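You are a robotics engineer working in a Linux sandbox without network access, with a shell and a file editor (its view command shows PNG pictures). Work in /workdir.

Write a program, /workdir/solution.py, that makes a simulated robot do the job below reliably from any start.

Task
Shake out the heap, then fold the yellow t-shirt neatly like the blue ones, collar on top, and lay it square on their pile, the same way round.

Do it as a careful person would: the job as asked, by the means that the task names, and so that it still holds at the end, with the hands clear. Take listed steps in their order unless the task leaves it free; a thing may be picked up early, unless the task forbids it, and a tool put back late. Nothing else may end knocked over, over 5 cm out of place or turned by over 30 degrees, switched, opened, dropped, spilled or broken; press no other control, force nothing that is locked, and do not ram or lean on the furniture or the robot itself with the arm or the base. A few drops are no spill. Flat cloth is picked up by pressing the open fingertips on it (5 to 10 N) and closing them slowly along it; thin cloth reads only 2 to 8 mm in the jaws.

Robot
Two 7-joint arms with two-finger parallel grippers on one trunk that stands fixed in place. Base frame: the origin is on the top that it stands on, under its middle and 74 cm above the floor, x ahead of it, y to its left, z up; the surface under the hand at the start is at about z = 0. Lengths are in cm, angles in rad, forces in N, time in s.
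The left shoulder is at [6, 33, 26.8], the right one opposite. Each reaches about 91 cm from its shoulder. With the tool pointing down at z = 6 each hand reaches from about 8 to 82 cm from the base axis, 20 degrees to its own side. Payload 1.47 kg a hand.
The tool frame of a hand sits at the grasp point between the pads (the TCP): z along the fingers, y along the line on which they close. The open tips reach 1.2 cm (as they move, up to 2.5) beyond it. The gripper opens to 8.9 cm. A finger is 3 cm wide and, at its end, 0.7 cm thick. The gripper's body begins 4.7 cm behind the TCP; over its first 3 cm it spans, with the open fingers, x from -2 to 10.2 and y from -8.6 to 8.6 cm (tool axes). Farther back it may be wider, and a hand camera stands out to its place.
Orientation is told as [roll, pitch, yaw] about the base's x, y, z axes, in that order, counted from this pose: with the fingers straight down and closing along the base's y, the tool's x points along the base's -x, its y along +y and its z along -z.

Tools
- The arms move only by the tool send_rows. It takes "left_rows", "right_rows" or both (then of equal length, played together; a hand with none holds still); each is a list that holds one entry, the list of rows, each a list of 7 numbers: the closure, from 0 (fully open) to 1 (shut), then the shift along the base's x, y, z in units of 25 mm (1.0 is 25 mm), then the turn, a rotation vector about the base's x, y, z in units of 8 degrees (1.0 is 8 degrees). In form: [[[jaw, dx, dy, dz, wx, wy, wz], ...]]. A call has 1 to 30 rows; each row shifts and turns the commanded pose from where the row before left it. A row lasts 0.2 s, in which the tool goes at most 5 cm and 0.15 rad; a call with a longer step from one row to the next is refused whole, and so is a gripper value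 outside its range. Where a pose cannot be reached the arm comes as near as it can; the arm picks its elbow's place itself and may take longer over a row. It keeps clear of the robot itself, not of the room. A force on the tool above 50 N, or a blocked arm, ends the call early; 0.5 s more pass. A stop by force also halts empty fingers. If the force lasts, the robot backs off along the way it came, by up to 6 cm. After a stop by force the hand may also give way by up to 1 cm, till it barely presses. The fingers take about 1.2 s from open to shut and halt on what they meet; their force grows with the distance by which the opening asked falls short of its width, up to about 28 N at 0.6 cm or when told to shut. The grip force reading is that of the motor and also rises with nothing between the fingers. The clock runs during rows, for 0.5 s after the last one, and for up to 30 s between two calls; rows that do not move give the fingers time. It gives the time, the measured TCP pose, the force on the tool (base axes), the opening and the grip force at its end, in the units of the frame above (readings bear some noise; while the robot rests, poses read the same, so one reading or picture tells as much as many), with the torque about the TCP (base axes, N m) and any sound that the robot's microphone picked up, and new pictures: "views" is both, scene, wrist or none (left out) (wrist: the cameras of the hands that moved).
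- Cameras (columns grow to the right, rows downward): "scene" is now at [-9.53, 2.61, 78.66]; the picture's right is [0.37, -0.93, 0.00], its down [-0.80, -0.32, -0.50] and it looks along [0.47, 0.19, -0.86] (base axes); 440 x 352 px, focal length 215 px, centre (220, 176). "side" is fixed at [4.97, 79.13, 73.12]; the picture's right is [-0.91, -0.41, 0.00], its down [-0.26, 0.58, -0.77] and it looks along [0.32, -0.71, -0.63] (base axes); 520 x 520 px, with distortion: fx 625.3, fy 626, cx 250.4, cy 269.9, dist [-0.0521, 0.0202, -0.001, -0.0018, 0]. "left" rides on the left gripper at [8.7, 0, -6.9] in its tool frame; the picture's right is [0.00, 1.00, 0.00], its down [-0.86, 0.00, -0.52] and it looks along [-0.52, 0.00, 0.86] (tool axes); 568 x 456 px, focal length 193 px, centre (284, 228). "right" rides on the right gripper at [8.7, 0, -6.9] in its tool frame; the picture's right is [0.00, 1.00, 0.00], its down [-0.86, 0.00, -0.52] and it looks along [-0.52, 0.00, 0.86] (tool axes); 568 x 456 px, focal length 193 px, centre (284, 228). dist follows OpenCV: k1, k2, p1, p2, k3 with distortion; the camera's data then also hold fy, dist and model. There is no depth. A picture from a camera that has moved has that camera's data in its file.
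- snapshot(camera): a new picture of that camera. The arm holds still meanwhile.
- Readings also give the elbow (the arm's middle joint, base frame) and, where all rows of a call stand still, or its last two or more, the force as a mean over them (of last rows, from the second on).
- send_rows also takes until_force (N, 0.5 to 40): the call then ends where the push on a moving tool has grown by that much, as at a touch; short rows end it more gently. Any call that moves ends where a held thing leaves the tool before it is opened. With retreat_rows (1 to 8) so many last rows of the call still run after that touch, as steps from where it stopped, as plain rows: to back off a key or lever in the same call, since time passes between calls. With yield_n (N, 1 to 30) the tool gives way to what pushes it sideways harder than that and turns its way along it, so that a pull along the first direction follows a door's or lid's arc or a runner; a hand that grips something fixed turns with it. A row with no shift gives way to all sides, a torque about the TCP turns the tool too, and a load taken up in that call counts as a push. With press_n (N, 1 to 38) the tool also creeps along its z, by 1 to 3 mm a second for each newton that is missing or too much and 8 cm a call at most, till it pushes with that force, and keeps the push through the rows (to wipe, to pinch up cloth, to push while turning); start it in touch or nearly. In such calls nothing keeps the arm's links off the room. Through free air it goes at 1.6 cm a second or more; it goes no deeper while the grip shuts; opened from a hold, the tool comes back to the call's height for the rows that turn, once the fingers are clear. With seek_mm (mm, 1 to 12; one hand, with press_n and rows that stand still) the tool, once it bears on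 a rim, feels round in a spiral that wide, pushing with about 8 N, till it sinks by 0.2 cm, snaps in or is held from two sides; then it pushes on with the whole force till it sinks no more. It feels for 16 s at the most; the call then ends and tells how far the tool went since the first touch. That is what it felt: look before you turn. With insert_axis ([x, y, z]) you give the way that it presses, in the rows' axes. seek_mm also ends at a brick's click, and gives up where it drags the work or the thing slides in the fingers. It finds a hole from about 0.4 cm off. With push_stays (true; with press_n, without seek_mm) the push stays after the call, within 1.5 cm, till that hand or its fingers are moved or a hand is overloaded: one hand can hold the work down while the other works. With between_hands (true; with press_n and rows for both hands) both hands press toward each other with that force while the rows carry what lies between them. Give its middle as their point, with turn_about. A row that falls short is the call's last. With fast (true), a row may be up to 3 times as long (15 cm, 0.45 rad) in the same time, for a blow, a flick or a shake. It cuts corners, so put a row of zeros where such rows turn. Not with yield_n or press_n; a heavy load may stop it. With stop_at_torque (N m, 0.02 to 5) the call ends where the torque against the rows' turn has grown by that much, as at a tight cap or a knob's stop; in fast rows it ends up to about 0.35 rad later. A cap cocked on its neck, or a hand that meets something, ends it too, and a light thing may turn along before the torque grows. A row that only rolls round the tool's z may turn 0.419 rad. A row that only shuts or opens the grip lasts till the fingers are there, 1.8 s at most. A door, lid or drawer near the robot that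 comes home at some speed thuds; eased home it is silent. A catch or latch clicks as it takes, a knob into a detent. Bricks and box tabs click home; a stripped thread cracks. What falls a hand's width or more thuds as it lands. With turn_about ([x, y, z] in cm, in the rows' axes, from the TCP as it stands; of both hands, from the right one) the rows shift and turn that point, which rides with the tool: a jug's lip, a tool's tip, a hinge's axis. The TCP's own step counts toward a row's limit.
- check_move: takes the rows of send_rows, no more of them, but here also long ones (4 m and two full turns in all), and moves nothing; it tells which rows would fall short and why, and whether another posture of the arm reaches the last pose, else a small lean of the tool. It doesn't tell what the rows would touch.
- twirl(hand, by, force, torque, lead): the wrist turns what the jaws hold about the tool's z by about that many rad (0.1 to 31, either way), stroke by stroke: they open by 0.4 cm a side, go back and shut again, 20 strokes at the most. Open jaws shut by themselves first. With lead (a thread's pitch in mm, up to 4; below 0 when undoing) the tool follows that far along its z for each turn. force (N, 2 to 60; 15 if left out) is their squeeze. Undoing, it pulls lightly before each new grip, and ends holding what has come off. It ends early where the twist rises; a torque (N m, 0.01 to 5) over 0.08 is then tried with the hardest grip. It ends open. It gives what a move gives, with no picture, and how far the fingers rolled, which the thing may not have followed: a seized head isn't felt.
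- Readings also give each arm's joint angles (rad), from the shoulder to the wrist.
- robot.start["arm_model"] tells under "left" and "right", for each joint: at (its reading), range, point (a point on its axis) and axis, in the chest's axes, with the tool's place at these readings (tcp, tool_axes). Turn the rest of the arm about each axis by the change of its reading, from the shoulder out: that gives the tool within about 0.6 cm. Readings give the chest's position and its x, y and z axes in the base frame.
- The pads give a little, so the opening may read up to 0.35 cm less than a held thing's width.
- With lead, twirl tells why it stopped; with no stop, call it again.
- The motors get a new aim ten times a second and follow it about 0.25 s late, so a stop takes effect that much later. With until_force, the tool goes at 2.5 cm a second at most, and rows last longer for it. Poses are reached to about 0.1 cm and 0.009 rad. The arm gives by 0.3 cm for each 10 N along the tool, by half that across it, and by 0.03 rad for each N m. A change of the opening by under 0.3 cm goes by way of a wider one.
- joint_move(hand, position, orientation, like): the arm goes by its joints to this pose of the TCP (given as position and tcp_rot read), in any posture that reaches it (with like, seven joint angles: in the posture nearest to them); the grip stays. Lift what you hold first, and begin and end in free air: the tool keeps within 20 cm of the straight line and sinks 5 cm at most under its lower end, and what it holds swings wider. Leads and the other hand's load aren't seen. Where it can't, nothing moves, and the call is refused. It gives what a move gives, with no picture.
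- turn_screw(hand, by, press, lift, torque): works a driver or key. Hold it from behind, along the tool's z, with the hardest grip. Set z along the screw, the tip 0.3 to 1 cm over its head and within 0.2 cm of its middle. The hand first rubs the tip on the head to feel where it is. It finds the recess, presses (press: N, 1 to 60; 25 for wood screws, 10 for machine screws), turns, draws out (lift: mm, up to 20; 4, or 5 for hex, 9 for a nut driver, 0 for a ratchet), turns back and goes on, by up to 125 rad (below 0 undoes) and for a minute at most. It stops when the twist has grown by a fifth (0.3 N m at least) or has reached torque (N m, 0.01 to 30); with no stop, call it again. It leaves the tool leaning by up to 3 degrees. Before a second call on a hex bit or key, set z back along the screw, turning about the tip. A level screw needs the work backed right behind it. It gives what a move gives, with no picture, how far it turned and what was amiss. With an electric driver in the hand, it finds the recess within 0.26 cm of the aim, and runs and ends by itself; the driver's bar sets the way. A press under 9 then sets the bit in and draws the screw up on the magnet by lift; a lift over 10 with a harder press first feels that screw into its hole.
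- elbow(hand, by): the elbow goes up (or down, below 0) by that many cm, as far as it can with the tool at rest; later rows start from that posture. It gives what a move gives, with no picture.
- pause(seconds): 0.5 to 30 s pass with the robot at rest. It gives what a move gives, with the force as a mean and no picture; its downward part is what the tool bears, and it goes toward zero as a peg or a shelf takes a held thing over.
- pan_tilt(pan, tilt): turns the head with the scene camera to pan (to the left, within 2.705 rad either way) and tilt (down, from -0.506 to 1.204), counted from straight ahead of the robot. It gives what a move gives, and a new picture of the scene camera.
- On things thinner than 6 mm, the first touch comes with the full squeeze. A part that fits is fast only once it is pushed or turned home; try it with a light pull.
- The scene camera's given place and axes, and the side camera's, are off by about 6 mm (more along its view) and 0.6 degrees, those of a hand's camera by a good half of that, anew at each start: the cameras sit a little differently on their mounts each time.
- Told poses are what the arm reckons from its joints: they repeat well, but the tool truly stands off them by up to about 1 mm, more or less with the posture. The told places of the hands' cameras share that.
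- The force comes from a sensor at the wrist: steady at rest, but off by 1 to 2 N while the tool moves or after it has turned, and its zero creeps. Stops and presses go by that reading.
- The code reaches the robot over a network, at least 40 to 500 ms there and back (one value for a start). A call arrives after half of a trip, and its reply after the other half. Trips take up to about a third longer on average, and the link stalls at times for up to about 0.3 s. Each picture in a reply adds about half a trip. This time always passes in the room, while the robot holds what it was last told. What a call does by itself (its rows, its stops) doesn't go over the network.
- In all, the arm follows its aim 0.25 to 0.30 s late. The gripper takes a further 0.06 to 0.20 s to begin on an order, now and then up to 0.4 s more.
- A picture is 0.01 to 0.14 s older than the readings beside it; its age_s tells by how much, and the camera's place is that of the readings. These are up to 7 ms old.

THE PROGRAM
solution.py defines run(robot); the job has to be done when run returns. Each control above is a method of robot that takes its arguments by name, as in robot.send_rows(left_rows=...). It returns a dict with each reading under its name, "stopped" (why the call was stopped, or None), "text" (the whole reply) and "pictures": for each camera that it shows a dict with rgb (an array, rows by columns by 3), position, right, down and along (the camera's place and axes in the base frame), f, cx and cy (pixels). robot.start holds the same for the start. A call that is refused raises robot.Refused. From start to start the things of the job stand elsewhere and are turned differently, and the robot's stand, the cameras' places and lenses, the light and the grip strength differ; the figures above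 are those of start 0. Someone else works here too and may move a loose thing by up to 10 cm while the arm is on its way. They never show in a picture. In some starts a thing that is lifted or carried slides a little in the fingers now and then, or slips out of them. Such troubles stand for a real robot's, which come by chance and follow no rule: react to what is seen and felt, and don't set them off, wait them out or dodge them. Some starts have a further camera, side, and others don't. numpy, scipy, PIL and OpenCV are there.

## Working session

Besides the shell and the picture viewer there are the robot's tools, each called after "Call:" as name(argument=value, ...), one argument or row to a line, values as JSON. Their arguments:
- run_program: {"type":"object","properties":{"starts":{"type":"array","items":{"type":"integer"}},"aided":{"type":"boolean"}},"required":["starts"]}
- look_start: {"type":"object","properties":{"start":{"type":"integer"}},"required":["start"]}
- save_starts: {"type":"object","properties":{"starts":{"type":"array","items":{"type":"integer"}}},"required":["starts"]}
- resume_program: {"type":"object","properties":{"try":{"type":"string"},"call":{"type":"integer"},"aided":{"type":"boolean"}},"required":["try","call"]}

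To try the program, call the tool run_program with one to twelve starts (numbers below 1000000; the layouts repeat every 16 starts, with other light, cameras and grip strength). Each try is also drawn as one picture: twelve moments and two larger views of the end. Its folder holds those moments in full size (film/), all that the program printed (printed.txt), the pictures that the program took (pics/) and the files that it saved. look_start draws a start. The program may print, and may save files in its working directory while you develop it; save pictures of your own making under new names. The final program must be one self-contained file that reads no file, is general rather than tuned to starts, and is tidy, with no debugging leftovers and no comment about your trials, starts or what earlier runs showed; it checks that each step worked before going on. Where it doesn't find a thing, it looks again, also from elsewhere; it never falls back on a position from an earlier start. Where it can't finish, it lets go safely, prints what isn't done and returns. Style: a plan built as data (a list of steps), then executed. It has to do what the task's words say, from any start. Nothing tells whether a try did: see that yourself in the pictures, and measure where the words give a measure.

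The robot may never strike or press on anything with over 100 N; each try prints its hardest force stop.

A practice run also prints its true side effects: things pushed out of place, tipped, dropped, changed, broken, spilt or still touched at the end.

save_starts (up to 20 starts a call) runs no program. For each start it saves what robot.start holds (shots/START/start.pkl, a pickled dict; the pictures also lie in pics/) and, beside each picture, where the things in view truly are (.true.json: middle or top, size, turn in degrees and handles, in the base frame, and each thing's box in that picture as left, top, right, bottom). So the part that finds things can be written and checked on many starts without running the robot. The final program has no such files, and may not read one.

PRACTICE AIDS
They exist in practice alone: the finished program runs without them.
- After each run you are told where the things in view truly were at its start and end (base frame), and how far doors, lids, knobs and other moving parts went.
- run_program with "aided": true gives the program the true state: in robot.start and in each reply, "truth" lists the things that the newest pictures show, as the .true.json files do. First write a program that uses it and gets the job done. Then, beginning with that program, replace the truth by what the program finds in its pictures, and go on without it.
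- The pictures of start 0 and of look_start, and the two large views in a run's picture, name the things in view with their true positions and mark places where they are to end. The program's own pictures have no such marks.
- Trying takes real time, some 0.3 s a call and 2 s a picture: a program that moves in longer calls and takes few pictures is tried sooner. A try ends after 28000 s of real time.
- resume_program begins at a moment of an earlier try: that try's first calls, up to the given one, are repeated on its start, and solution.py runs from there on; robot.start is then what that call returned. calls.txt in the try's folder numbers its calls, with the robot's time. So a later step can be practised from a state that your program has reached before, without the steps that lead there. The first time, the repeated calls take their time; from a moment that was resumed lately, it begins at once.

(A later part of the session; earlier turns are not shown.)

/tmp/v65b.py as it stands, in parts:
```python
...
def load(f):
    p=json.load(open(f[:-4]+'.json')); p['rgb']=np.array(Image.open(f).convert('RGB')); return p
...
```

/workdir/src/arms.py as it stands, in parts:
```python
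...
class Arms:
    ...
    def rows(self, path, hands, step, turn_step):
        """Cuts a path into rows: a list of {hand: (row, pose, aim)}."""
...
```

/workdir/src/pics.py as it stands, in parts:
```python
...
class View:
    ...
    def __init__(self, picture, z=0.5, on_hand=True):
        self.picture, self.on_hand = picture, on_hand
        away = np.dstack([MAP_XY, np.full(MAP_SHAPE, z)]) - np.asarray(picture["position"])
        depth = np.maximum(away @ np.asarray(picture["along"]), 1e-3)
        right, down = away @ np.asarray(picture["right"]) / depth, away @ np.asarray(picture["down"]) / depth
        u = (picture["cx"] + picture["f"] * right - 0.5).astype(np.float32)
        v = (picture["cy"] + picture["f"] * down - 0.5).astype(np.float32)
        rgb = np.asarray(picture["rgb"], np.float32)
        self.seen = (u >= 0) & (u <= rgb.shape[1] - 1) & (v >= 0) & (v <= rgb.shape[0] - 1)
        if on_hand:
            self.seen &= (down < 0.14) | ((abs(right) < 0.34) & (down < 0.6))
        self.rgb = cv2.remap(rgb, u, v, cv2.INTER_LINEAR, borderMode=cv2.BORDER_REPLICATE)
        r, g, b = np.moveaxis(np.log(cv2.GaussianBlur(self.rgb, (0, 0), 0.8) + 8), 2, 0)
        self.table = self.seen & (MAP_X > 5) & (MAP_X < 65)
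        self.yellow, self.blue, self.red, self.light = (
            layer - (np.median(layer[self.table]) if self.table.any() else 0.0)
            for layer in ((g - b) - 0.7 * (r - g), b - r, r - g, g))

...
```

View /tmp/v/ends_a.png

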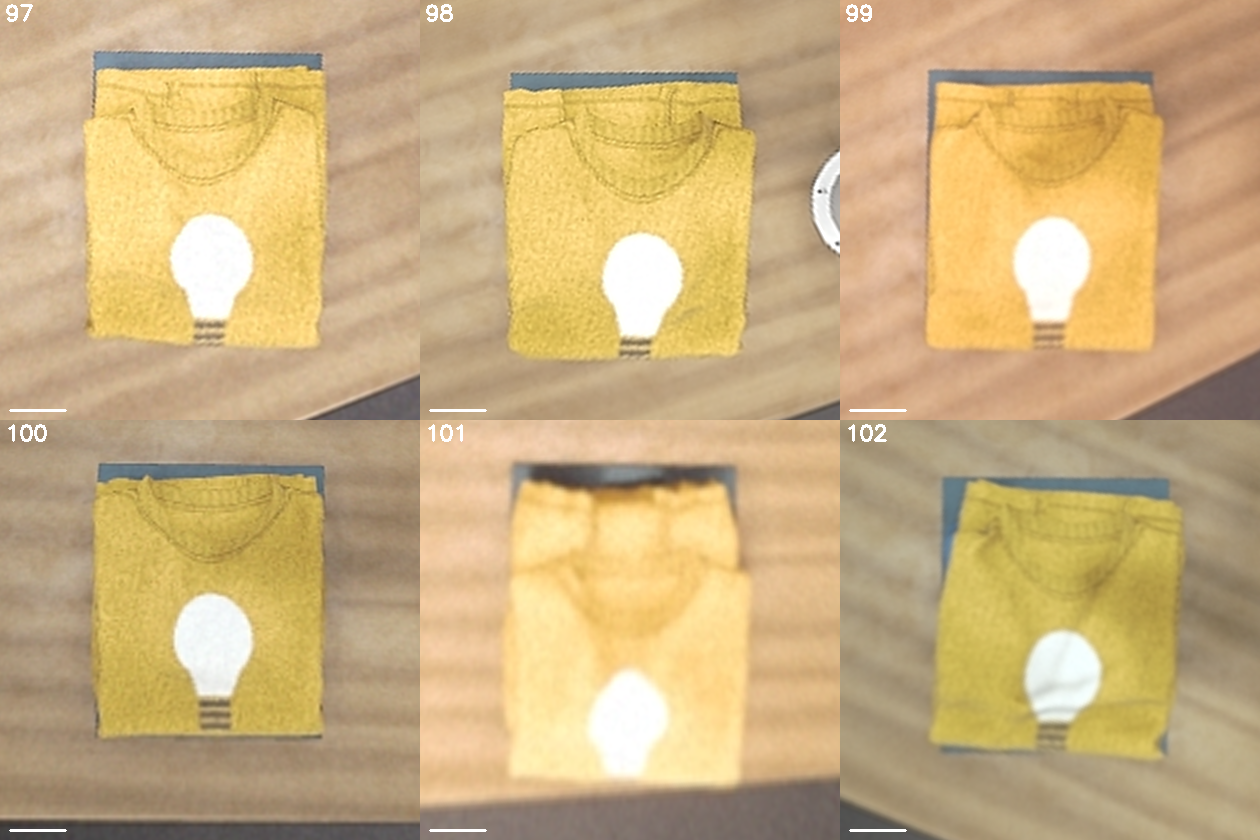

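View /tmp/v/ends_b.png

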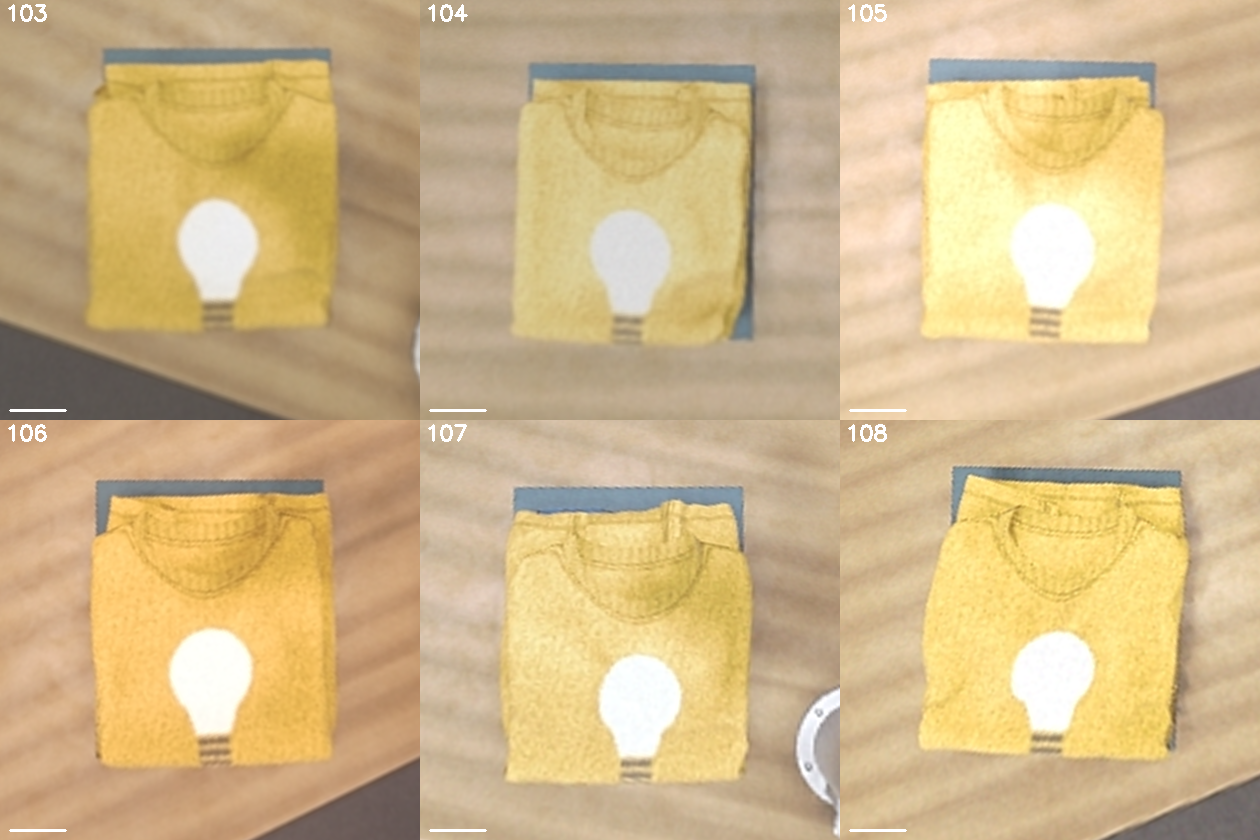

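```bash
cd /workdir && sed -n '/^def fold_across/,/^def see_load/p' solution.py
```

```text
def fold_across(job):
    """Both hands lay the collar end over onto the hem."""
    see_frame(job)
    frame, strip = job.frame, Box.around(job.shirt.outline, job.frame.angle)
    flaw = job.worst("side", {"the strip is not drawn out": (frame.length - strip.length) / 2.0,
                              "the strip is not straight": (1.0 - job.shirt.area / strip.length / strip.width) / 0.12}, 0.12)
    if flaw:
        raise start_anew(job, flaw)
    grips = end_grips(job, frame, SHOULDER_BITE,
                      lambda h: [(at(frame.place(frame.length / 2 - 5.0, SIDE[h] * GRIP_SPREAD), 2.0), 0.0)])
    job.pinch(grips)
    radii = {h: FOLD_LINE - frame.local(job.arms.pose[h].p[:2])[0] - 1.0 for h in HANDS}
    job.carry([{h: Pose(at(frame.place(FOLD_LINE + share * radii[h], SIDE[h] * TAUT_SPREAD), rise * radii[h] + 2.2),
                        grips[h].yaw, 1.0) for h in HANDS} for share, rise in OVER_THE_HEM], step=3.0)
    job.stroke_out(dict.fromkeys(HANDS, frame.axis), 1.2, 3.5)
    job.packet = Box(frame.place(frame.length / 4), frame.angle, frame.length / 2, job.table.folded.width)


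def see_packet(job):
    shirt = job.see_shirt(job.packet.centre, FOLDED_HEIGHT)
    job.packet = Box.around(shirt.outline, job.packet.angle)


def packet_flaws(job, packet):
    """How the folded shirt in the last view differs from a neat one of the blue shirts' size."""
    shirt, folded = job.shirt, job.table.folded
    front = job.view.print_on(shirt)
    if area(front) < 25.0:
        return {"the front is not on top": math.inf}
    aside = packet.local(MAP_XY[front].mean(0))[1]
    collar = within(packet.place(packet.length / 2 - 1.0), 9.5)
    stripes = Box(packet.place(-packet.length / 2, aside), packet.angle, 12.0, 6.0).mask()
    plain = Box(packet.place(-2.0), packet.angle, packet.length - 4.0, packet.width).mask() & ~collar & ~stripes
    run = np.linspace(-0.42, 0.42, 15)
    edges = [[shirt.edge(packet, side=side, band=0.5, **{way: share * size}) for share in run]
             for way, size in (("along", packet.length), ("aside", packet.width)) for side in (1, -1)]
    return {"something sticks out": max(max(edge) - np.median(edge) for edge in edges) / 1.45,
            "the folded shirt is too long or short": abs(packet.length - folded.length) / 1.8,
            "the folded shirt is too wide or narrow": abs(packet.width - folded.width) / 1.7,
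            "the folded shirt is not square": (1.0 - shirt.area / packet.length / packet.width) / 0.105,
            "the collar is not in the middle": abs(aside) / 1.3,
            "the folded shirt is creased": job.view.creases(shirt, plain) / 20.0}


def check_packet(job):
    """The folded shirt has to be smooth, square and as large as the blue ones, with its collar in the middle on top."""
    see_packet(job)
    flaw = job.worst("packet", packet_flaws(job, job.packet), 0.1)
    if flaw:
        raise start_anew(job, flaw)


# ---------------------------------------------------------------- the steps: the pile

Sight = namedtuple("Sight", "likeness view shirt load")
CLEAR_OUTLINE = 0.88
OVER_THE_PILE = [(18.5, 1.5), (15.0, 7.5), (11.0, 13.5), (7.0, 17.5), (3.0, 16.5), (-2.0, 11.0), (-6.5, 5.0)]


def push(job, pushes, glide, turn, clearance):
    """Pushes the board along with the tips of the left hand's open fingers; False if they cannot get down beside it."""
    arms, board = job.arms, job.board
    way, offset, _ = pushes.contact(glide, turn)

    def stand(share, gap):
        centre, angle = pushes.moved(board.centre @ [1, 1j], board.angle, glide, turn, share)
        spot = centre + np.exp(1j * angle) * (offset - gap * way)
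        return np.array([spot.real, spot.imag]), angle + np.angle(way)

    def strain(yaw_offset):
        """How badly the wrist, and the camera beside it, fit at the worst place on the way."""
        worst = 0.0
        for spot, ahead in (stand(share, 0.0) for share in np.linspace(0, 1, 7)):
            column = SHOULDER["left"] - spot
            squeeze = Pose(spot, ahead + yaw_offset, 0.0).girth(unit(column)) + COLUMN_RADIUS + 3.0 - np.linalg.norm(column)
            worst = max(worst, abs(ahead + yaw_offset - bearing("left", spot)) + 0.2 * max(squeeze, 0.0))
        return worst

    spot, ahead = stand(0.0, 0.0)
    yaw_offset = min((wound("left", spot, ahead + flip) - ahead for flip in (0.0, math.pi)), key=strain)

    def pose(share, gap, z):
        spot, ahead = stand(share, gap)
        return {"left": arms.skimming("left", Pose(at(spot, z), ahead + yaw_offset, 0.0, 0.1 * math.cos(yaw_offset)))}

    arms.travel(pose(0.0, clearance, 10.0), height=15.0)
    if not arms.follow([pose(0.0, clearance, -0.9)], step=2.0, until_force=4.0):
        arms.follow([arms.shifted(["left"], [0.0, 0.0, 9.0])])
        return False
    low = -1.15 + arms.aim["left"][0][2] - arms.measured("left")[0][2]
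    return arms.follow([pose(share, 0.0, low) for share in np.linspace(0.0, 1.0, 2 + int(abs(glide) / 4))]
                       + [pose(1.0, 2.0, 0.0), pose(1.0, 2.0, 12.0)], step=2.0, touching=True)


def see_board(job, centre, about):
    (see_load if job.load else see_pile)(job, centre, about)


def lies_at(board, goal, near, straight):
    return np.linalg.norm(board.centre - goal.centre) < near and abs(wrap(board.angle - goal.angle)) < straight


def move_board(job, goal, in_the_way=False):
    """Pushes the board, looking again after every push, till it lies at a goal."""
    pushes, clearance = Pushes(job.table, in_the_way), 2.0
    for count in range(9):
        if lies_at(job.board, goal, 1.6 + 0.15 * count, 0.09 + 0.01 * count):
            return
        step = pushes.first(job.board, goal)
        if step is None:
            break
        pushed = push(job, pushes, *step, clearance)
        clearance = 2.0 if pushed else min(clearance + 1.5, 5.0)
        centre, angle = pushes.moved(job.board.centre @ [1, 1j], job.board.angle, *step, float(pushed))
        see_board(job, np.array([centre.real, centre.imag]), angle)
    if not lies_at(job.board, goal, 3.0, 0.2):
        raise Setback("the pile could not be pushed into place")


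def fetch_pile(job):
    """The pile lies beyond the right hand's reach, so it is pushed up to the folded shirt."""
    table = job.table
    see_pile(job, job.board.centre, job.board.angle)
    if not job.pile_out and not lies_at(job.board, table.home, 3.2, 0.22):
        table.home = Box(job.board.centre, job.board.angle, table.home.length, table.home.width)
    job.pile_out = True
    station = table.choose_station(job.packet)
    move_board(job, station, job.packet.mask())


def load_pile(job):
    """Both hands take the folded edge and lift the shirt onto the pile, so high that it does not drag the blue one along."""
    see_packet(job)
    packet, top = job.packet, job.top_shirt
    if not lies_at(job.board, job.table.choose_station(packet), 4.5, 0.3):
        raise Setback("the shirt and the pile no longer lie together", check_packet)
    turn, end = wrap(top.angle - packet.angle), 2.4 - packet.length / 2
    gap = -packet.length / 2 - packet.local(job.board.place(job.board.length / 2, np.array([-1, 1]) * GRIP_SPREAD))[0].max()
    grips = end_grips(job, packet, np.clip(5.2 - gap, 3.2, 4.4),
                      lambda h: [(at(top.place(end, SIDE[h] * GRIP_SPREAD), 7.0), turn)])
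    job.pinch(grips)
    job.load = top
    job.carry([{h: Pose(at(top.place(along, SIDE[h] * TAUT_SPREAD), PILE_TOP + rise), grips[h].yaw + turn, 1.0) for h in HANDS}
               for along, rise in (*OVER_THE_PILE, (end, 1.7))], step=1.6)
    job.let_go(HANDS, 0.6)


def check_load(job):
    """The shirt has to be still neat, and its edges have to lie over those of the blue one."""
    folded = job.table.folded
    see_load(job, job.board.centre, job.board.angle)
    load = job.load.seen_from(job.top_shirt)
    off = abs(load.centre + [0.7, 0.0]) + abs(np.array([load.length - folded.length, load.width - folded.width])) / 2
    flaw = job.worst("packet", {**{k: v / 1.2 for k, v in packet_flaws(job, job.load).items()},
                                "the shirt lies off the pile": off.max() / 2.2,
                                "the shirt lies askew": abs(load.angle) / 0.13}, 0.1)
    if flaw:
        raise start_anew(job, flaw)


def see_load(job, centre, about):
```

```bash
cd /workdir && for s in 97 101; do echo == $s; tail -62 runs/042_start$s/calls.txt | cut -c1-110; done | head -70; for s in $(seq 97 108); do echo $s $(ls runs/042_start$s/pics/*.png | tail -14 | xargs -n1 basename | sed 's/.png//'); done
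```

```text
== 97
135 323.5 s send_rows
136 326.7 s send_rows
137 333.5 s send_rows
138 333.7 s snapshot
139 335.9 s send_rows
140 336.1 s snapshot
141 339.7 s send_rows
142 339.9 s snapshot
143 341.4 s send_rows
144 342.9 s send_rows
145 345.9 s send_rows
146 347.4 s send_rows
147 348.3 s send_rows
148 350.7 s send_rows
149 353.6 s send_rows
150 357.8 s send_rows
151 361.1 s send_rows
152 366.7 s send_rows
153 366.9 s snapshot
154 371.5 s send_rows
155 373.4 s elbow
156 373.6 s snapshot
157 380.4 s send_rows
158 385.6 s send_rows
159 391.1 s send_rows
160 396.5 s send_rows
161 396.7 s snapshot
162 401.7 s send_rows
163 406.8 s send_rows
164 413.6 s send_rows
165 414.6 s send_rows
166 417.6 s send_rows
167 417.9 s snapshot
168 420.2 s send_rows
169 420.4 s snapshot
170 423.4 s send_rows
171 423.6 s snapshot
172 425.1 s send_rows
173 426.6 s send_rows
174 429.6 s send_rows
175 436.4 s send_rows
176 438.2 s send_rows
177 439.7 s send_rows
178 441.0 s send_rows
179 443.8 s send_rows
180 444.0 s snapshot
181 445.4 s send_rows
182 445.6 s snapshot
183 450.3 s send_rows
184 455.4 s send_rows
185 462.3 s send_rows
186 463.3 s send_rows
187 467.0 s send_rows
188 467.3 s snapshot
189 471.2 s send_rows
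190 476.3 s send_rows
191 482.1 s send_rows
192 484.6 s send_rows
193 486.0 s elbow
194 486.2 s snapshot
195 487.6 s send_rows
196 487.8 s snapshot
== 101
137 339.3 s send_rows
138 342.3 s send_rows
139 346.4 s send_rows
140 349.8 s send_rows
141 355.0 s send_rows
142 355.2 s snapshot
97 172_left 174_left 176_left 189_left 192_left 198_left 205_left 207_left 210_left 219_left 221_left 228_left 235_left 237_left
98 148_left 151_left 154_left 162_left 166_left 172_left 179_left 181_left 183_left 193_left 195_left 202_left 209_left 211_left
99 168_left 170_left 172_left 180_left 184_left 190_left 197_left 199_left 201_left 211_left 213_left 220_left 227_left 229_left
100 133_left 135_left 137_left 145_left 149_left 155_left 163_left 165_left 168_left 178_left 180_left 187_left 193_left 195_left
101 193_left 195_left 197_left 207_left 209_left 216_left 218_left 225_left 227_left 229_left 231_left 233_left 235_left 237_left
102 138_left 147_left 152_left 158_left 165_left 167_left 170_left 177_left 179_left 189_left 191_left 198_left 205_left 207_left
103 133_left 135_left 138_left 146_left 150_left 156_left 163_left 165_left 167_left 177_left 180_left 187_left 194_left 196_left
104 113_left 116_left 124_left 127_left 133_left 140_left 148_left 150_left 152_left 162_left 164_left 171_left 177_left 179_left
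105 170_left 172_left 174_left 183_left 186_left 192_left 199_left 201_left 203_left 213_left 215_left 222_left 228_left 230_left
106 132_left 134_left 136_left 144_left 148_left 154_left 161_left 163_left 166_left 176_left 178_left 185_left 191_left 193_left
107 497_left 500_left 511_left 515_left 520_left 525_left 532_left 534_left 536_left 545_left 547_left 553_left 560_left 562_left
108 117_left 119_left 129_left 131_left 138_left 144_left 152_left 154_left 156_left 166_left 168_left 175_left 181_left 183_left
```

```bash
cd /workdir && cat > /tmp/stages.py <<'E'
import sys, glob, json, numpy as np, cv2
from PIL import Image
def top(f,z,S=7,N=260):
    c=json.load(open(f[:-4]+'.json')); im=np.array(Image.open(f).convert('RGB'))
    def warp(cx,cy,a,S,N):
        v,u=np.mgrid[0:N,0:N]; fw=(N/2-v)/S; lf=(N/2-u)/S
        X=cx+fw*np.cos(a)-lf*np.sin(a); Y=cy+fw*np.sin(a)+lf*np.cos(a)
        P=np.stack([X,Y,np.full(fw.shape,z)],-1)-np.array(c['position'])
        d=np.maximum(P@np.array(c['along']),1); mx=(c['cx']+c['f']*(P@np.array(c['right']))/d).astype('f4'); my=(c['cy']+c['f']*(P@np.array(c['down']))/d).astype('f4')
        return cv2.remap(im,mx,my,cv2.INTER_CUBIC),X,Y
    p=c['position']; t,X,Y=warp(p[0]-5,p[1],0,3,300)
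    h=cv2.cvtColor(cv2.GaussianBlur(t,(0,0),1.5),cv2.COLOR_RGB2HSV).astype(float)
    g=t.astype(float); y=cv2.GaussianBlur((g[...,1]-g[...,2])/(g[...,1]+g[...,2]+30),(0,0),12)
    i=np.unravel_index(np.argmax(y),y.shape)
    y2=(g[...,1]-g[...,2])/(g[...,1]+g[...,2]+30)
    m=(y2>0.7*y.max())&(np.hypot(X-X[i],Y-Y[i])<26)
    return warp(X[m].mean(),Y[m].mean(),0,S,N)[0]
run=sys.argv[1]; rows=[]
for spec in sys.argv[3:]:
    s,ns=spec.split(':'); row=[]
    for n in ns.split(','):
        z=6.2 if n.endswith('p') else 1.5; n=n.rstrip('p')
        t=top(f'runs/{run}_start{s}/pics/{int(n):03d}_left.png',z); cv2.putText(t,f'{s}:{n}',(3,15),0,0.5,(255,255,255),1); row.append(t)
    rows.append(np.hstack(row))
Image.fromarray(np.vstack(rows)).save(sys.argv[2])
E
python3 /tmp/stages.py 042 /tmp/v/st_a.png 97:189,210,221p,228p,237p 98:162,183,195p,202p,211p 101:197,209,218p,225p,237p 102:147,170,179p,191p,207p 108:129,156,168p,175p,183p && echo ok; tail -42 runs/042_start101/calls.txt | tr '\n' ';'; ls runs/042_start101/pics/*.png | tail -22 | xargs -n1 basename | tr '\n' ' '
```

```text
ok
157 414.9 s snapshot;158 417.8 s send_rows;159 418.1 s snapshot;160 422.5 s send_rows;161 422.7 s snapshot;162 424.3 s send_rows;163 426.6 s send_rows;164 429.6 s send_rows;165 436.4 s send_rows;166 437.9 s send_rows;167 439.5 s send_rows;168 440.7 s send_rows;169 444.0 s send_rows;170 444.2 s snapshot;171 445.7 s send_rows;172 445.9 s snapshot;173 450.7 s send_rows;174 455.9 s send_rows;175 462.7 s send_rows;176 465.8 s send_rows;177 469.2 s send_rows;178 469.4 s snapshot;179 471.3 s send_rows;180 471.5 s snapshot;181 475.9 s send_rows;182 481.8 s send_rows;183 488.4 s send_rows;184 491.0 s send_rows;185 492.6 s elbow;186 492.9 s snapshot;187 494.6 s send_rows;188 494.8 s snapshot;189 497.4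 s send_rows;190 497.6 s snapshot;191 500.6 s send_rows;192 500.8 s snapshot;193 502.2 s send_rows;194 502.4 s snapshot;195 504.9 s send_rows;196 505.2 s snapshot;197 506.9 s send_rows;198 507.1 s snapshot;152_left.png 155_left.png 163_left.png 165_left.png 167_left.png 175_left.png 180_left.png 186_left.png 193_left.png 195_left.png 197_left.png 207_left.png 209_left.png 216_left.png 218_left.png 225_left.png 227_left.png 229_left.png 231_left.png 233_left.png 235_left.png 237_left.png 
```

View /tmp/v/st_a.png

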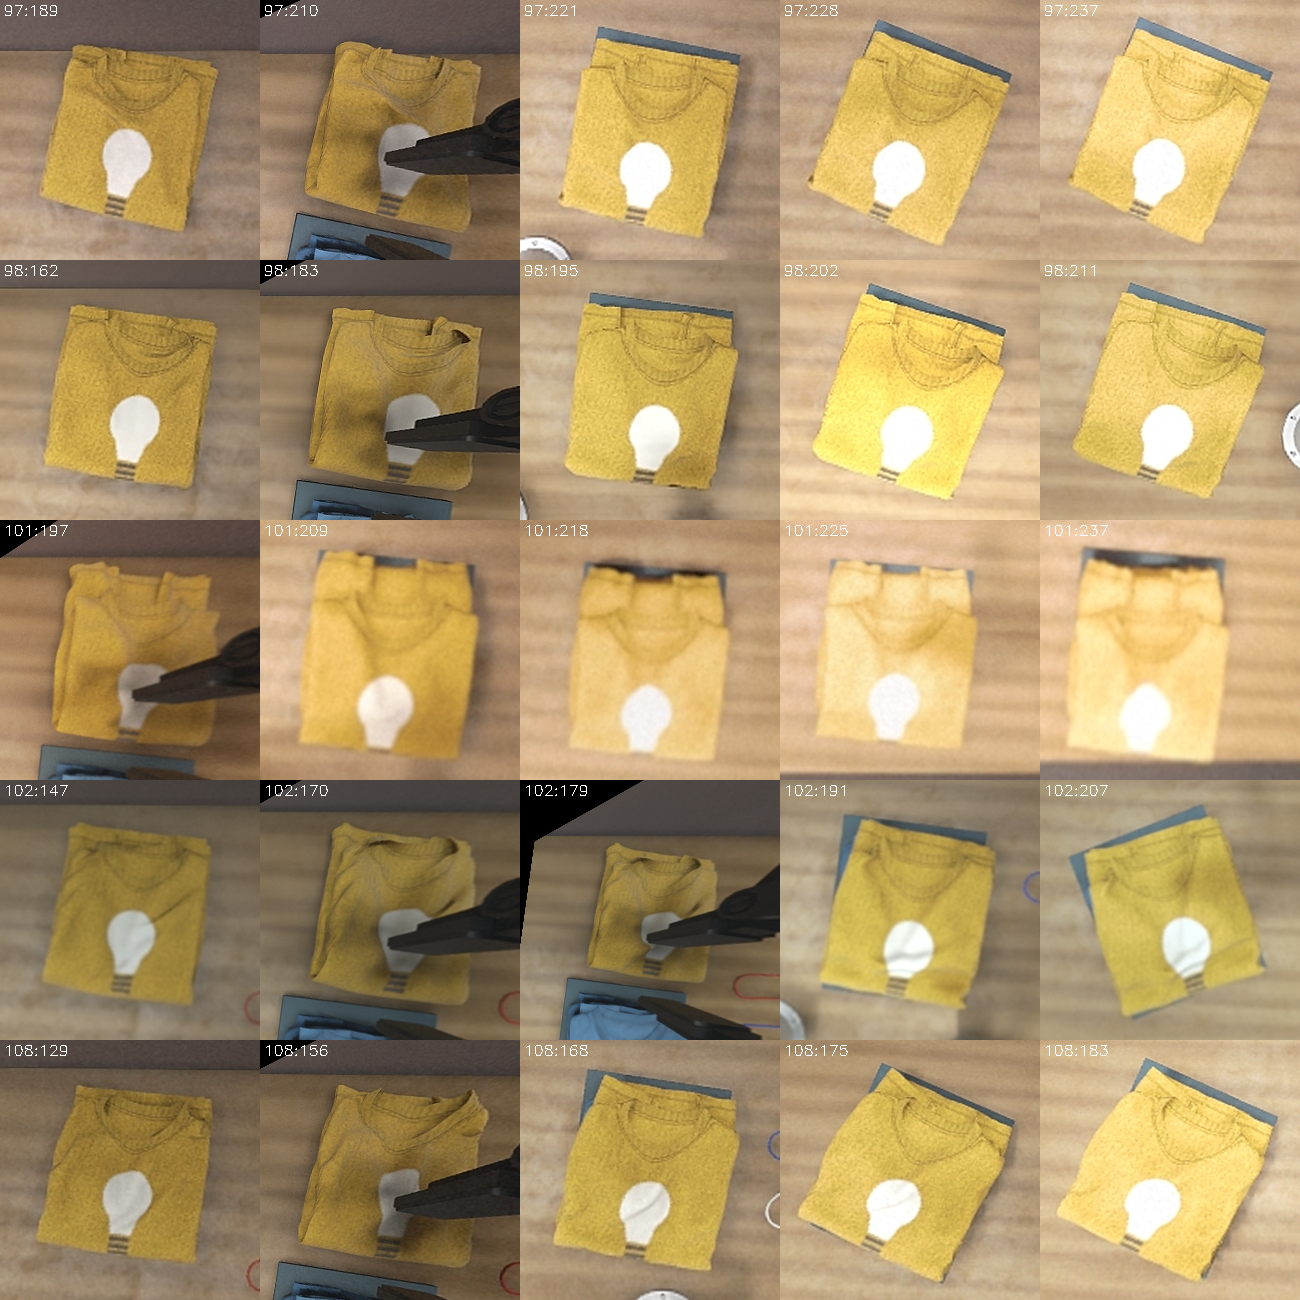

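```bash
cd /workdir && sed -n '/^class Box/,/^class Table/p' solution.py | head -330
```

```text
class Box:
    """A rectangle on the table, whose length runs along its axis."""

    def __init__(self, centre, angle, length, width):
        self.centre, self.angle, self.length, self.width = np.asarray(centre, float), angle, length, width
        self.axis = direction(angle)

    @classmethod
    def around(cls, points, about):
        """The smallest rectangle round some points, with its axis nearest to a heading."""
        centre, _, degrees = cv2.minAreaRect(np.asarray(points, np.float32))
        angle = about + wrap(4 * (math.radians(degrees) - about)) / 4
        along, aside = cls(centre, angle, 0, 0).local(points)
        return cls(centre, angle, np.ptp(along), np.ptp(aside))

    def place(self, along, aside=0.0):
        return self.centre + np.multiply.outer(along, self.axis) + np.multiply.outer(aside, across(self.axis))

    def local(self, xy):
        away = np.asarray(xy) - self.centre
        return away @ self.axis, away @ across(self.axis)

    def mask(self, margin=0.0):
        along, aside = self.local(MAP_XY)
        return (abs(along) < self.length / 2 + margin) & (abs(aside) < self.width / 2 + margin)

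    def seen_from(self, frame):
        """This box in the coordinates of another."""
        return Box(frame.local(self.centre), self.angle - frame.angle, self.length, self.width)


class Shape:
    """A patch on the table map."""

    def __init__(self, mask):
        self.mask = mask
        self.points = MAP_XY[mask]
        self.area = area(mask)
        self.centre = self.points.mean(0)
        contours, _ = cv2.findContours(mask.astype(np.uint8), cv2.RETR_EXTERNAL, cv2.CHAIN_APPROX_NONE)
        self.outline = cells_to_xy(max(contours, key=len)[:, 0])

    def extreme(self, way):
        return self.outline[np.argmax(self.outline @ way)]

    def outward(self, tip, radius=5.0):
        near = self.points[np.linalg.norm(self.points - tip, axis=1) < radius]
        return unit(tip - near.mean(0))

    def edge(self, frame, along=None, aside=None, side=1, band=1.2):
        """In a frame: how far out the outline lies to one side at a station, or toward one end at a distance aside."""
        u, w = frame.local(self.outline)
        fixed, where, free = (u, along, w) if aside is None else (w, aside, u)
        near = abs(fixed - where) < max(band, abs(fixed - where).min() + CELL)
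        return float((side * free[near]).max())

    def follow(self, frame, later):
        """Where a frame that is fixed to this shape has gone in a later sight of it, whose outline is partly the same."""
        off = distance_to(later.mask & ~morph(later.mask, cv2.MORPH_ERODE, CELL))
        offsets = np.stack(frame.local(self.outline[::6]), -1)
        for span, tolerance in ((12.0, 1.6), (1.5, 0.8), (0.4, 0.6)):
            dx, dy, turn = grid(*[np.linspace(-span, span, 17)] * 2, np.linspace(-span, span, 13) / 35)
            centres, angles = frame.centre + np.stack([dx, dy], -1), frame.angle + turn
            misses = np.minimum(read(off, places(centres, angles, offsets)) / tolerance, 1.0).mean(1)
            best = np.argmin(misses + 0.004 * np.hypot(dx, dy) + 0.1 * abs(turn))
            frame = Box(centres[best], angles[best], frame.length, frame.width)
        return frame

    def collar(self, size):
        """Where the outline fits a collar between two sloping shoulders: a Box whose axis points into the shirt, and
        the misfit in cm. `size` is the width of the shirt's body."""
        outside = distance_to(self.mask) - distance_to(~self.mask)
        half = size * np.array(NECKLINE)
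        offsets = np.concatenate([half, half[1:] * [1, -1]])
        points = self.outline[::2]
        chords = np.roll(points, 10, axis=0) - np.roll(points, -10, axis=0)
        index, turn = grid(np.arange(len(points)), np.linspace(-0.2, 0.2, 9))
        angles = np.arctan2(-chords[index, 0], chords[index, 1]) + turn
        centres = points[index] - half[0, 0] * direction(angles).T
        gaps = read(outside, places(centres, angles, offsets))
        weights = np.where(abs(offsets[:, 1]) < 0.22 * size, 1.0, 0.3)
        misfits = abs(gaps - np.median(gaps, axis=1, keepdims=True)) @ weights / weights.sum()
        best = np.argmin(misfits)
        return Box(centres[best], angles[best], 0.0, size), misfits[best]

    def likeness(self, mask):
        return area(self.mask & mask) / area(self.mask | mask)

    def looseness(self):
        """How far each point of the outline sticks out from the bulk."""
        bulk = morph(self.mask, cv2.MORPH_OPEN, 4.5)
        return read(distance_to(bulk if bulk.any() else within(self.centre, 1.0)), self.outline)


class View:
    """A picture laid onto a level plane as a map of the table, with its colours measured against the wood's."""

    def __init__(self, picture, z=0.5, on_hand=True):
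        self.picture, self.on_hand = picture, on_hand
        away = np.dstack([MAP_XY, np.full(MAP_SHAPE, z)]) - np.asarray(picture["position"])
        depth = np.maximum(away @ np.asarray(picture["along"]), 1e-3)
        right, down = away @ np.asarray(picture["right"]) / depth, away @ np.asarray(picture["down"]) / depth
        u = (picture["cx"] + picture["f"] * right - 0.5).astype(np.float32)
        v = (picture["cy"] + picture["f"] * down - 0.5).astype(np.float32)
        rgb = np.asarray(picture["rgb"], np.float32)
        self.seen = (u >= 0) & (u <= rgb.shape[1] - 1) & (v >= 0) & (v <= rgb.shape[0] - 1)
        if on_hand:
            self.seen &= (down < 0.14) | ((abs(right) < 0.34) & (down < 0.6))
        self.rgb = cv2.remap(rgb, u, v, cv2.INTER_LINEAR, borderMode=cv2.BORDER_REPLICATE)
        r, g, b = np.moveaxis(np.log(cv2.GaussianBlur(self.rgb, (0, 0), 0.8) + 8), 2, 0)
        self.table = self.seen & (MAP_X > 5) & (MAP_X < 65)
        self.yellow, self.blue, self.red, self.light = (
            layer - (np.median(layer[self.table]) if self.table.any() else 0.0)
            for layer in ((g - b) - 0.7 * (r - g), b - r, r - g, g))

    def at_height(self, z):
        return View(self.picture, z, self.on_hand)

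    def shirt(self, pale=False):
        """The yellow shirt with the print on it, or None. Glare pales the cloth, so it is judged by its surroundings;
        overexposed wood looks yellowish too, so the strongest patch counts. With `pale`, overexposed cloth is favoured."""
        clipped = pale * np.clip((self.rgb[..., 0] - 235) / 15, 0, 1) * (self.yellow > 0.02) * (self.blue < 0.3)
        yellow = self.seen * (self.yellow + 0.5 * clipped * np.maximum(-self.red, 0.0))
        peak = cv2.dilate(cv2.GaussianBlur(yellow, (0, 0), 2.0), np.ones((13, 13)))
        found = [patch for patch in patches(tidied((peak > 0.13) & (yellow > np.minimum(0.45 * peak, 0.2))), 40.0)
                 if pale or np.percentile(yellow[patch], 90) > 0.28]
        if not found:
            return None
        cloth = largest(max(found, key=lambda patch: np.sum(yellow[patch] ** 3)), 0.0)
        return largest(cloth.mask | self.print_on(cloth), 0.0)

    def print_on(self, shirt):
        """What is in sight of the white print on the shirt's front."""
        inside = morph(morph(shirt.mask, cv2.MORPH_CLOSE, 4.0), cv2.MORPH_ERODE, 0.5)
        return inside & (self.blue > 0.15) & (self.light > np.median(self.light[shirt.mask]) - 0.01)

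    def creases(self, shirt, region):
        """The area of the shadows that creases cast in a region of the shirt."""
        cloth = morph(shirt.mask, cv2.MORPH_ERODE, 0.5) & (distance_to(self.print_on(shirt)) > 1.0)
        broad, fine = (cv2.GaussianBlur(self.light * cloth, (0, 0), blur)
                       / np.maximum(cv2.GaussianBlur(np.float32(cloth), (0, 0), blur), 1e-3) for blur in (8.0, 1.6))
        return area((broad - fine > 0.035) & region & cloth & morph(shirt.mask, cv2.MORPH_ERODE, 1.0))

    def blue_level(self):
        """How blue the bluest broad patch is."""
        return float(cv2.blur(np.where(self.seen, self.blue, 0.0), (33, 33)).max())

    def blue_shirts(self):
        """The blue cloth, told from the board under it by being bluer or, where it is overexposed, brighter."""
        level = self.blue_level()
        if level < 0.5:
            return None
        burnt = self.seen & (self.blue > 0.6 * level) & (self.rgb[..., 2] > 252)
        cloth = burnt | (self.blue > 0.92 * level) if area(burnt) > 200.0 else self.blue > 0.84 * level
        return largest(morph(self.seen & cloth, cv2.MORPH_OPEN, 0.5), 250.0)

    def shows_whole(self, shape):
        return read(distance_to(~self.seen), shape.outline).min() > 1.0

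    def far_edge(self):
        """Where the table ends ahead, or None if that is not in view."""
        step = cv2.Sobel(self.light - self.blue, cv2.CV_32F, 0, 1, ksize=5)
        usable = morph(self.seen, cv2.MORPH_ERODE, 0.75) & (MAP_X > 50)
        scores = [np.median(row[ok]) if ok.sum() > 120 else 0.0 for row, ok in zip(step, usable)]
        return float(MAP_X[np.argmax(scores), 0]) if max(scores) > 8.0 else None

    def clutter(self):
        """Whatever is neither bare wood nor the yellow shirt."""
        def odd(layer):
            around = cv2.medianBlur(np.clip(128 + 100 * layer, 0, 255).astype(np.uint8), 21)
            return layer - (around - 128.0) / 100
        burnt = cv2.dilate(np.float32(self.rgb[..., 0] > 250), np.ones((15, 15)))
        things = (odd(self.blue) > 0.1 + 0.1 * burnt) | (odd(self.red) > 0.08 + 0.12 * burnt) | (self.blue > 0.32 + 0.15 * burnt)
        shirt = self.shirt()
        if shirt:
            things &= distance_to(shirt.mask) > 2.5
        return np.any([np.zeros(MAP_SHAPE, bool), *patches(things & self.seen & (MAP_X > 17), 2.0)], axis=0)


def find_pile(view, about):
    """The board and the top blue shirt as Boxes whose axes point to the collar end; None if they are not in view."""
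    top = view.at_height(PILE_TOP)
    shirts = top.blue_shirts()
    if shirts is None or not top.shows_whole(shirts):
        return None
    box = Box.around(shirts.outline, about)
    shadows = np.clip(cv2.GaussianBlur(top.light, (0, 0), 4) - top.light - 0.02, 0, None)
    creases = morph(shirts.mask, cv2.MORPH_ERODE, 1.5) * shadows
    angle = max(box.angle + np.arange(4) * math.pi / 2,
                key=lambda a: creases[Box(box.centre + 6.0 * direction(a), a, 7.0, 12.0).mask()].sum())
    return find_board(view, shirts, PILE_TOP, angle), Box.around(shirts.outline, angle)


def find_board(view, load, load_height, about):
    """The Box of the board under a load: what shows of it beside the load, and the load's own footprint."""
    low = view.at_height(BOARD_TOP)
    eye = np.asarray(view.picture["position"])
    shrink = (eye[2] - load_height) / (eye[2] - BOARD_TOP)
    hidden = read(load.mask, eye[:2] + (MAP_XY - eye[:2]) * shrink)
    bare = low.seen & (low.blue > 0.28) & ~morph(hidden, cv2.MORPH_DILATE, 0.25) & (distance_to(load.mask) < 5.0)
    bare &= ~within(SHOULDER["left"], COLUMN_RADIUS)
    beside = morph(hidden | load.mask, cv2.MORPH_DILATE, 0.75)
    parts = [MAP_XY[patch] for patch in patches(morph(bare, cv2.MORPH_OPEN, 0.25), 1.0) if (patch & beside).any()]
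    return Box.around(np.concatenate([load.outline, *parts]), about)


# ---------------------------------------------------------------- room on the table

FOOT_RADIUS, MAST_RADIUS, EASY_REACH = 6.5, 5.5, 81.0
GRIP_SPREAD, END_BITE = 8.0, 3.0
FINGER_HALF, GYRATION, MOST_BEND = 1.5, 15.0, 0.019


def places(centres, angles, offsets):
    """For each frame (centre, angle), where some (along, aside) offsets lie: frames x offsets x 2."""
    turned = np.exp(1j * np.asarray(angles))[..., None] * (np.asarray(offsets, float) @ [1, 1j])
    return np.asarray(centres)[..., None, :] + np.stack([turned.real, turned.imag], -1)


def rim(length, width, count=5):
    """Points all round a rectangle, in its own coordinates."""
    run = np.linspace(-0.5, 0.5, count)
    return [(length * a, width * b) for edge in (-0.5, 0.5) for s in run for a, b in ((edge, s), (s, edge))]


def grid(*ranges):
    return [values.ravel() for values in np.meshgrid(*ranges)]


def from_shoulder(hand, xy):
    return np.linalg.norm(xy - SHOULDER[hand], axis=-1)


def crowding(margins):
    """A cost that grows steeply as any margin, in cm, nears zero."""
    return np.exp(-np.clip(margins, -20.0, None) / 1.2).sum(0)


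def grip_margins(grips):
    """How much room the left and the right hand have for a pair of grips near the arms' columns."""
    left, right = grips[..., 0, :], grips[..., 1, :]
    return [from_shoulder("left", left) - 16.5, from_shoulder("right", right) - 16.5,
            from_shoulder("left", right) - 13.5, from_shoulder("right", left) - 13.5]


class Table:
```

```bash
cd /workdir && sed -n '/^class Job/,/^def survey/p' solution.py
```

```text
class Job:
    """The robot and what it knows so far."""

    def __init__(self, robot):
        self.robot, self.arms = robot, Arms(robot)
        self.table = self.view = self.shirt = self.doubted = None
        self.holder, self.by_corner, self.hang = "right", True, None
        self.end_to_take, self.tried = None, []
        self.lays, self.refusals = 0, Counter()
        self.frame = self.framed = self.packet = None
        self.board = self.top_shirt = self.load = None
        self.pile_out = False

    def picture(self, hand):
        return View(self.robot.snapshot(camera=hand)["pictures"][hand])

    @staticmethod
    def parked(hand, beside):
        """A place where a hand is out of the other's way and sight."""
        y = max(beside[1] + 38.0, 50.0) if hand == "left" else min(beside[1] - 42.0, -18.0)
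        return Pose([32.0, y, 38.0], SIDE[hand] * 0.7, 0.0)

    def look(self, centre, height=42.0, nod=0.2, back=8.0, alone=False):
        """A view from above by the left hand; the right one goes aside unless it is to be left alone."""
        spot = between("left", [min(centre[0] - back, self.arms.wall - 14.0), centre[1]], 24.0, 54.0)
        goals = {"left": Pose(at(spot, height), wound("left", spot, 0.0), 0.0, nod)}
        self.arms.travel(goals if alone else {**goals, "right": self.parked("right", spot)})
        return self.picture("left")

    def see_shirt(self, centre, z=0.5):
        """Looks where the shirt should be, and elsewhere if it is not all in view there."""
        for centre in [centre, *SEARCH]:
            for height in LOOK_HEIGHTS:
                view = self.look(centre, height=height).at_height(z)
                shirt = view.shirt()
                if shirt is None:
                    break
                if view.shows_whole(shirt) or height == LOOK_HEIGHTS[-1]:
                    self.view, self.shirt = view, shirt
                    return shirt
                centre = shirt.centre
        raise Setback("the yellow shirt is not to be seen")

    def shows_front(self):
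        return area(self.view.print_on(self.shirt)) > 15.0

    def grip(self, hand, spot, inward, closing, later=(), **wishes):
        return Grip(spot, inward, self.arms.best_yaw(hand, spot, closing, later, **wishes))

    def still_there(self, hand, spot):
        """Whether the hovering hand sees the shirt's outline near a spot as it was seen before. A doubt is dropped
        where a fresh look from above has led to the same spot."""
        view = self.picture(hand)
        near = view.seen & self.view.seen & within(spot, 5.5)
        cloth = near & self.shirt.mask & (distance_to(self.view.yellow < 0.2) > 1.5)
        if not cloth.any() or (self.doubted is not None and np.linalg.norm(spot - self.doubted) < 2.0):
            self.doubted = None
            return True
        alike = view.yellow > np.median(view.yellow[cloth]) - 0.15
        gone, come = area(cloth & ~alike), area(near & alike & (distance_to(self.shirt.mask) > 2.0))
        self.doubted = spot if gone > 6.0 or come > 10.0 else None
        return self.doubted is None

    def pinch(self, grips, floor=0.0):
        """Takes hold of the cloth. Where that fails the shirt still lies as it did, so the step can be tried again."""
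        try:
            self.press_and_shut(grips, floor)
        except Setback as trouble:
            raise Setback(str(trouble), AGAIN) from trouble

    def press_and_shut(self, grips, floor):
        """Presses the half open fingertips on the cloth and shuts them along it. The finger that is farther in stays
        on its spot, so that the other one scoops the edge and the rest of the shirt is not drawn along."""
        arms = self.arms

        def opened(grip, z):
            closing = across(direction(grip.yaw))
            start = grip.spot - (1 - PINCH_JAW) * JAW_SPAN / 2 * (closing @ grip.inward) * closing
            return Pose(at(start, floor + z), grip.yaw, PINCH_JAW)

        def shut(hand, z):
            return arms.skimming(hand, Pose(at(grips[hand].spot - 0.2 * grips[hand].inward, floor + z), grips[hand].yaw, 1.0))

        arms.travel({h: opened(g, 13.0) for h, g in grips.items()}, height=floor + 13.0)
        hand = next(iter(grips))
        if not self.still_there(hand, grips[hand].spot):
            raise Setback("the shirt is no longer where it was seen")
        for _ in range(3):
            arms.follow([{h: opened(g, 2.2) for h, g in grips.items()}], touching=True)
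            unloaded, depths = {h: arms.push_back(h) for h in grips}, dict.fromkeys(grips, 0.4)

            def pressing():
                return {h: arms.skimming(h, opened(g, -depths[h])) for h, g in grips.items()}

            for rows in (4, 1, 1, 1):
                arms.follow([{**pressing(), "rows": rows}], touching=True)
                lacking = {h: PRESS - (arms.push_back(h) - unloaded[h]) for h in grips}
                depths = {h: depths[h] + 0.06 * lacking[h] for h in grips}
                if max(lacking.values()) < 4.0:
                    break
            arms.follow([pressing(), {**{h: shut(h, 0.25 - depths[h]) for h in grips}, "rows": 7},
                         {**{h: shut(h, 0.35 - depths[h]) for h in grips}, "rows": 3}], touching=True)
            grips = {h: g._replace(spot=g.spot + g.inward) for h, g in grips.items() if not arms.holds(h)}
            if not grips:
                return
            arms.follow([arms.shifted(grips, [0.0, 0.0, 1.2], jaw=PINCH_JAW)], touching=True)
        raise Setback("the fingers did not catch the cloth")

    def carry(self, path, **options):
        """Follows a path with cloth in the hands that it moves, and makes sure that they still have it."""
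        went_through = self.arms.follow(path, touching=True, **options)
        if not all(self.arms.holds(h) for h in HANDS if h in path[0]):
            raise Setback("the cloth slipped out of the fingers")
        return went_through

    def let_go(self, hands, jaw=0.55):
        self.arms.follow([self.arms.shifted(hands, jaw=jaw)], touching=True)
        self.arms.follow([self.arms.shifted(hands, [0.0, 0.0, 9.0])])

    def put_down(self, hands):
        """Lowers whatever these hands hold, opens them and lifts them clear."""
        arms = self.arms
        for hand in hands:
            if arms.holds(hand) and arms.pose[hand].p[2] > 14.0:
                arms.follow([{hand: arms.pose[hand].but(p=at(arms.pose[hand].p, 14.0))}], touching=True)
        arms.follow([{h: arms.pose[h].but(jaw=min(arms.pose[h].jaw, 0.3)) for h in hands}], touching=True)
        arms.follow([{h: pose.but(p=at(between(OTHER[h], pose.p[:2], 21.0, math.inf), max(pose.p[2], 18.0)))
                      for h, pose in arms.shifted(hands).items()}], touching=True)

    def stroke_out(self, ways, z, length=3.0):
        """Lets go while each hand moves on its way, so that the trailing finger turns down the edge that was in the jaws."""
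        arms = self.arms
        path = [{h: arms.skimming(h, Pose(at(arms.pose[h].p[:2] + along * way, height), arms.pose[h].yaw, 0.72))
                 for h, way in ways.items()} for along, height in ((0.5, z + 0.3), (0.5 + length, z), (0.5 + length, z + 9.0))]
        arms.follow([{**path[0], "rows": 3}, {**path[1], "rows": 3}, path[2]], touching=True)

    def shake(self, hands, by):
        here, there = self.arms.shifted(hands), self.arms.shifted(hands, np.array(by))
        self.carry([there, there, here, here] * 2, step=14.5, fast=True)

    def take_pair(self, tips, bite, end, angle):
        """Pinches two tips of the outline, closing along the line between them, for a spread that ends at a place and heading."""
        line = tips["left"] - tips["right"]
        turn, half = wrap(angle - heading(line)), np.linalg.norm(line) / 2 * direction(angle)
        grips = {}
        for hand, tip in tips.items():
            inward = -self.shirt.outward(tip)
            later = [(at(stop + SIDE[hand] * half, 5.0), turn) for stop in (end, np.array([self.table.wall - 48.0, end[1]]))]
            grips[hand] = self.grip(hand, tip + bite * inward, inward, heading(line), later)
        self.pinch(grips)

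    def spread(self, start, end, drop, slack):
        """Lifts the shirt in both hands, draws it taut, shakes it and lays it down: the end that hangs lowest, by
        `drop`, touches the table below `start`, and the hands go on to `end`."""
        self.lays += 1
        way = unit(end - start)
        bar = Bar(self.arms)
        angle = heading(across(way) * np.sign(way[0]))
        aloft = np.array([self.table.wall - 33.0, (start[1] + end[1]) / 2])
        path = bar.to(at((bar.middle[:2] + aloft) / 2, 28.0), width=min(max(bar.width - 1.0, 25.0), slack))
        self.carry(path + bar.to(at(aloft, drop + 7.0), angle))
        self.carry(bar.to(width=self.table.length + 12.0), step=0.4, until_force=1.5)
        bar = Bar(self.arms)
        self.carry(bar.to(width=bar.width - 0.6))
        self.shake(HANDS, [9.0, 0.0, 0.0])
        left_over = max(drop + 1.0 - np.linalg.norm(end - start), 0.0)
        self.carry(bar.to(at(start, drop + 4.0)) + bar.to(at(start + 6.0 * way, drop - 3.0))
                   + bar.to(at(end - 3.0 * way, 4.0 + left_over)) + bar.to(at(end, 1.5 + left_over / 3)), step=4.0)

    def worst(self, check, flaws, leniency):
        """The worst of some flaws, each given as a share of what is allowed, or None if all pass. Each refusal widens
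        the limits of that check a little."""
        worst = max(flaws, key=flaws.get)
        if flaws[worst] <= 1.0 + leniency * self.refusals[check]:
            return None
        self.refusals[check] += 1
        return worst


# ---------------------------------------------------------------- the steps: finding things


def survey(job):
```

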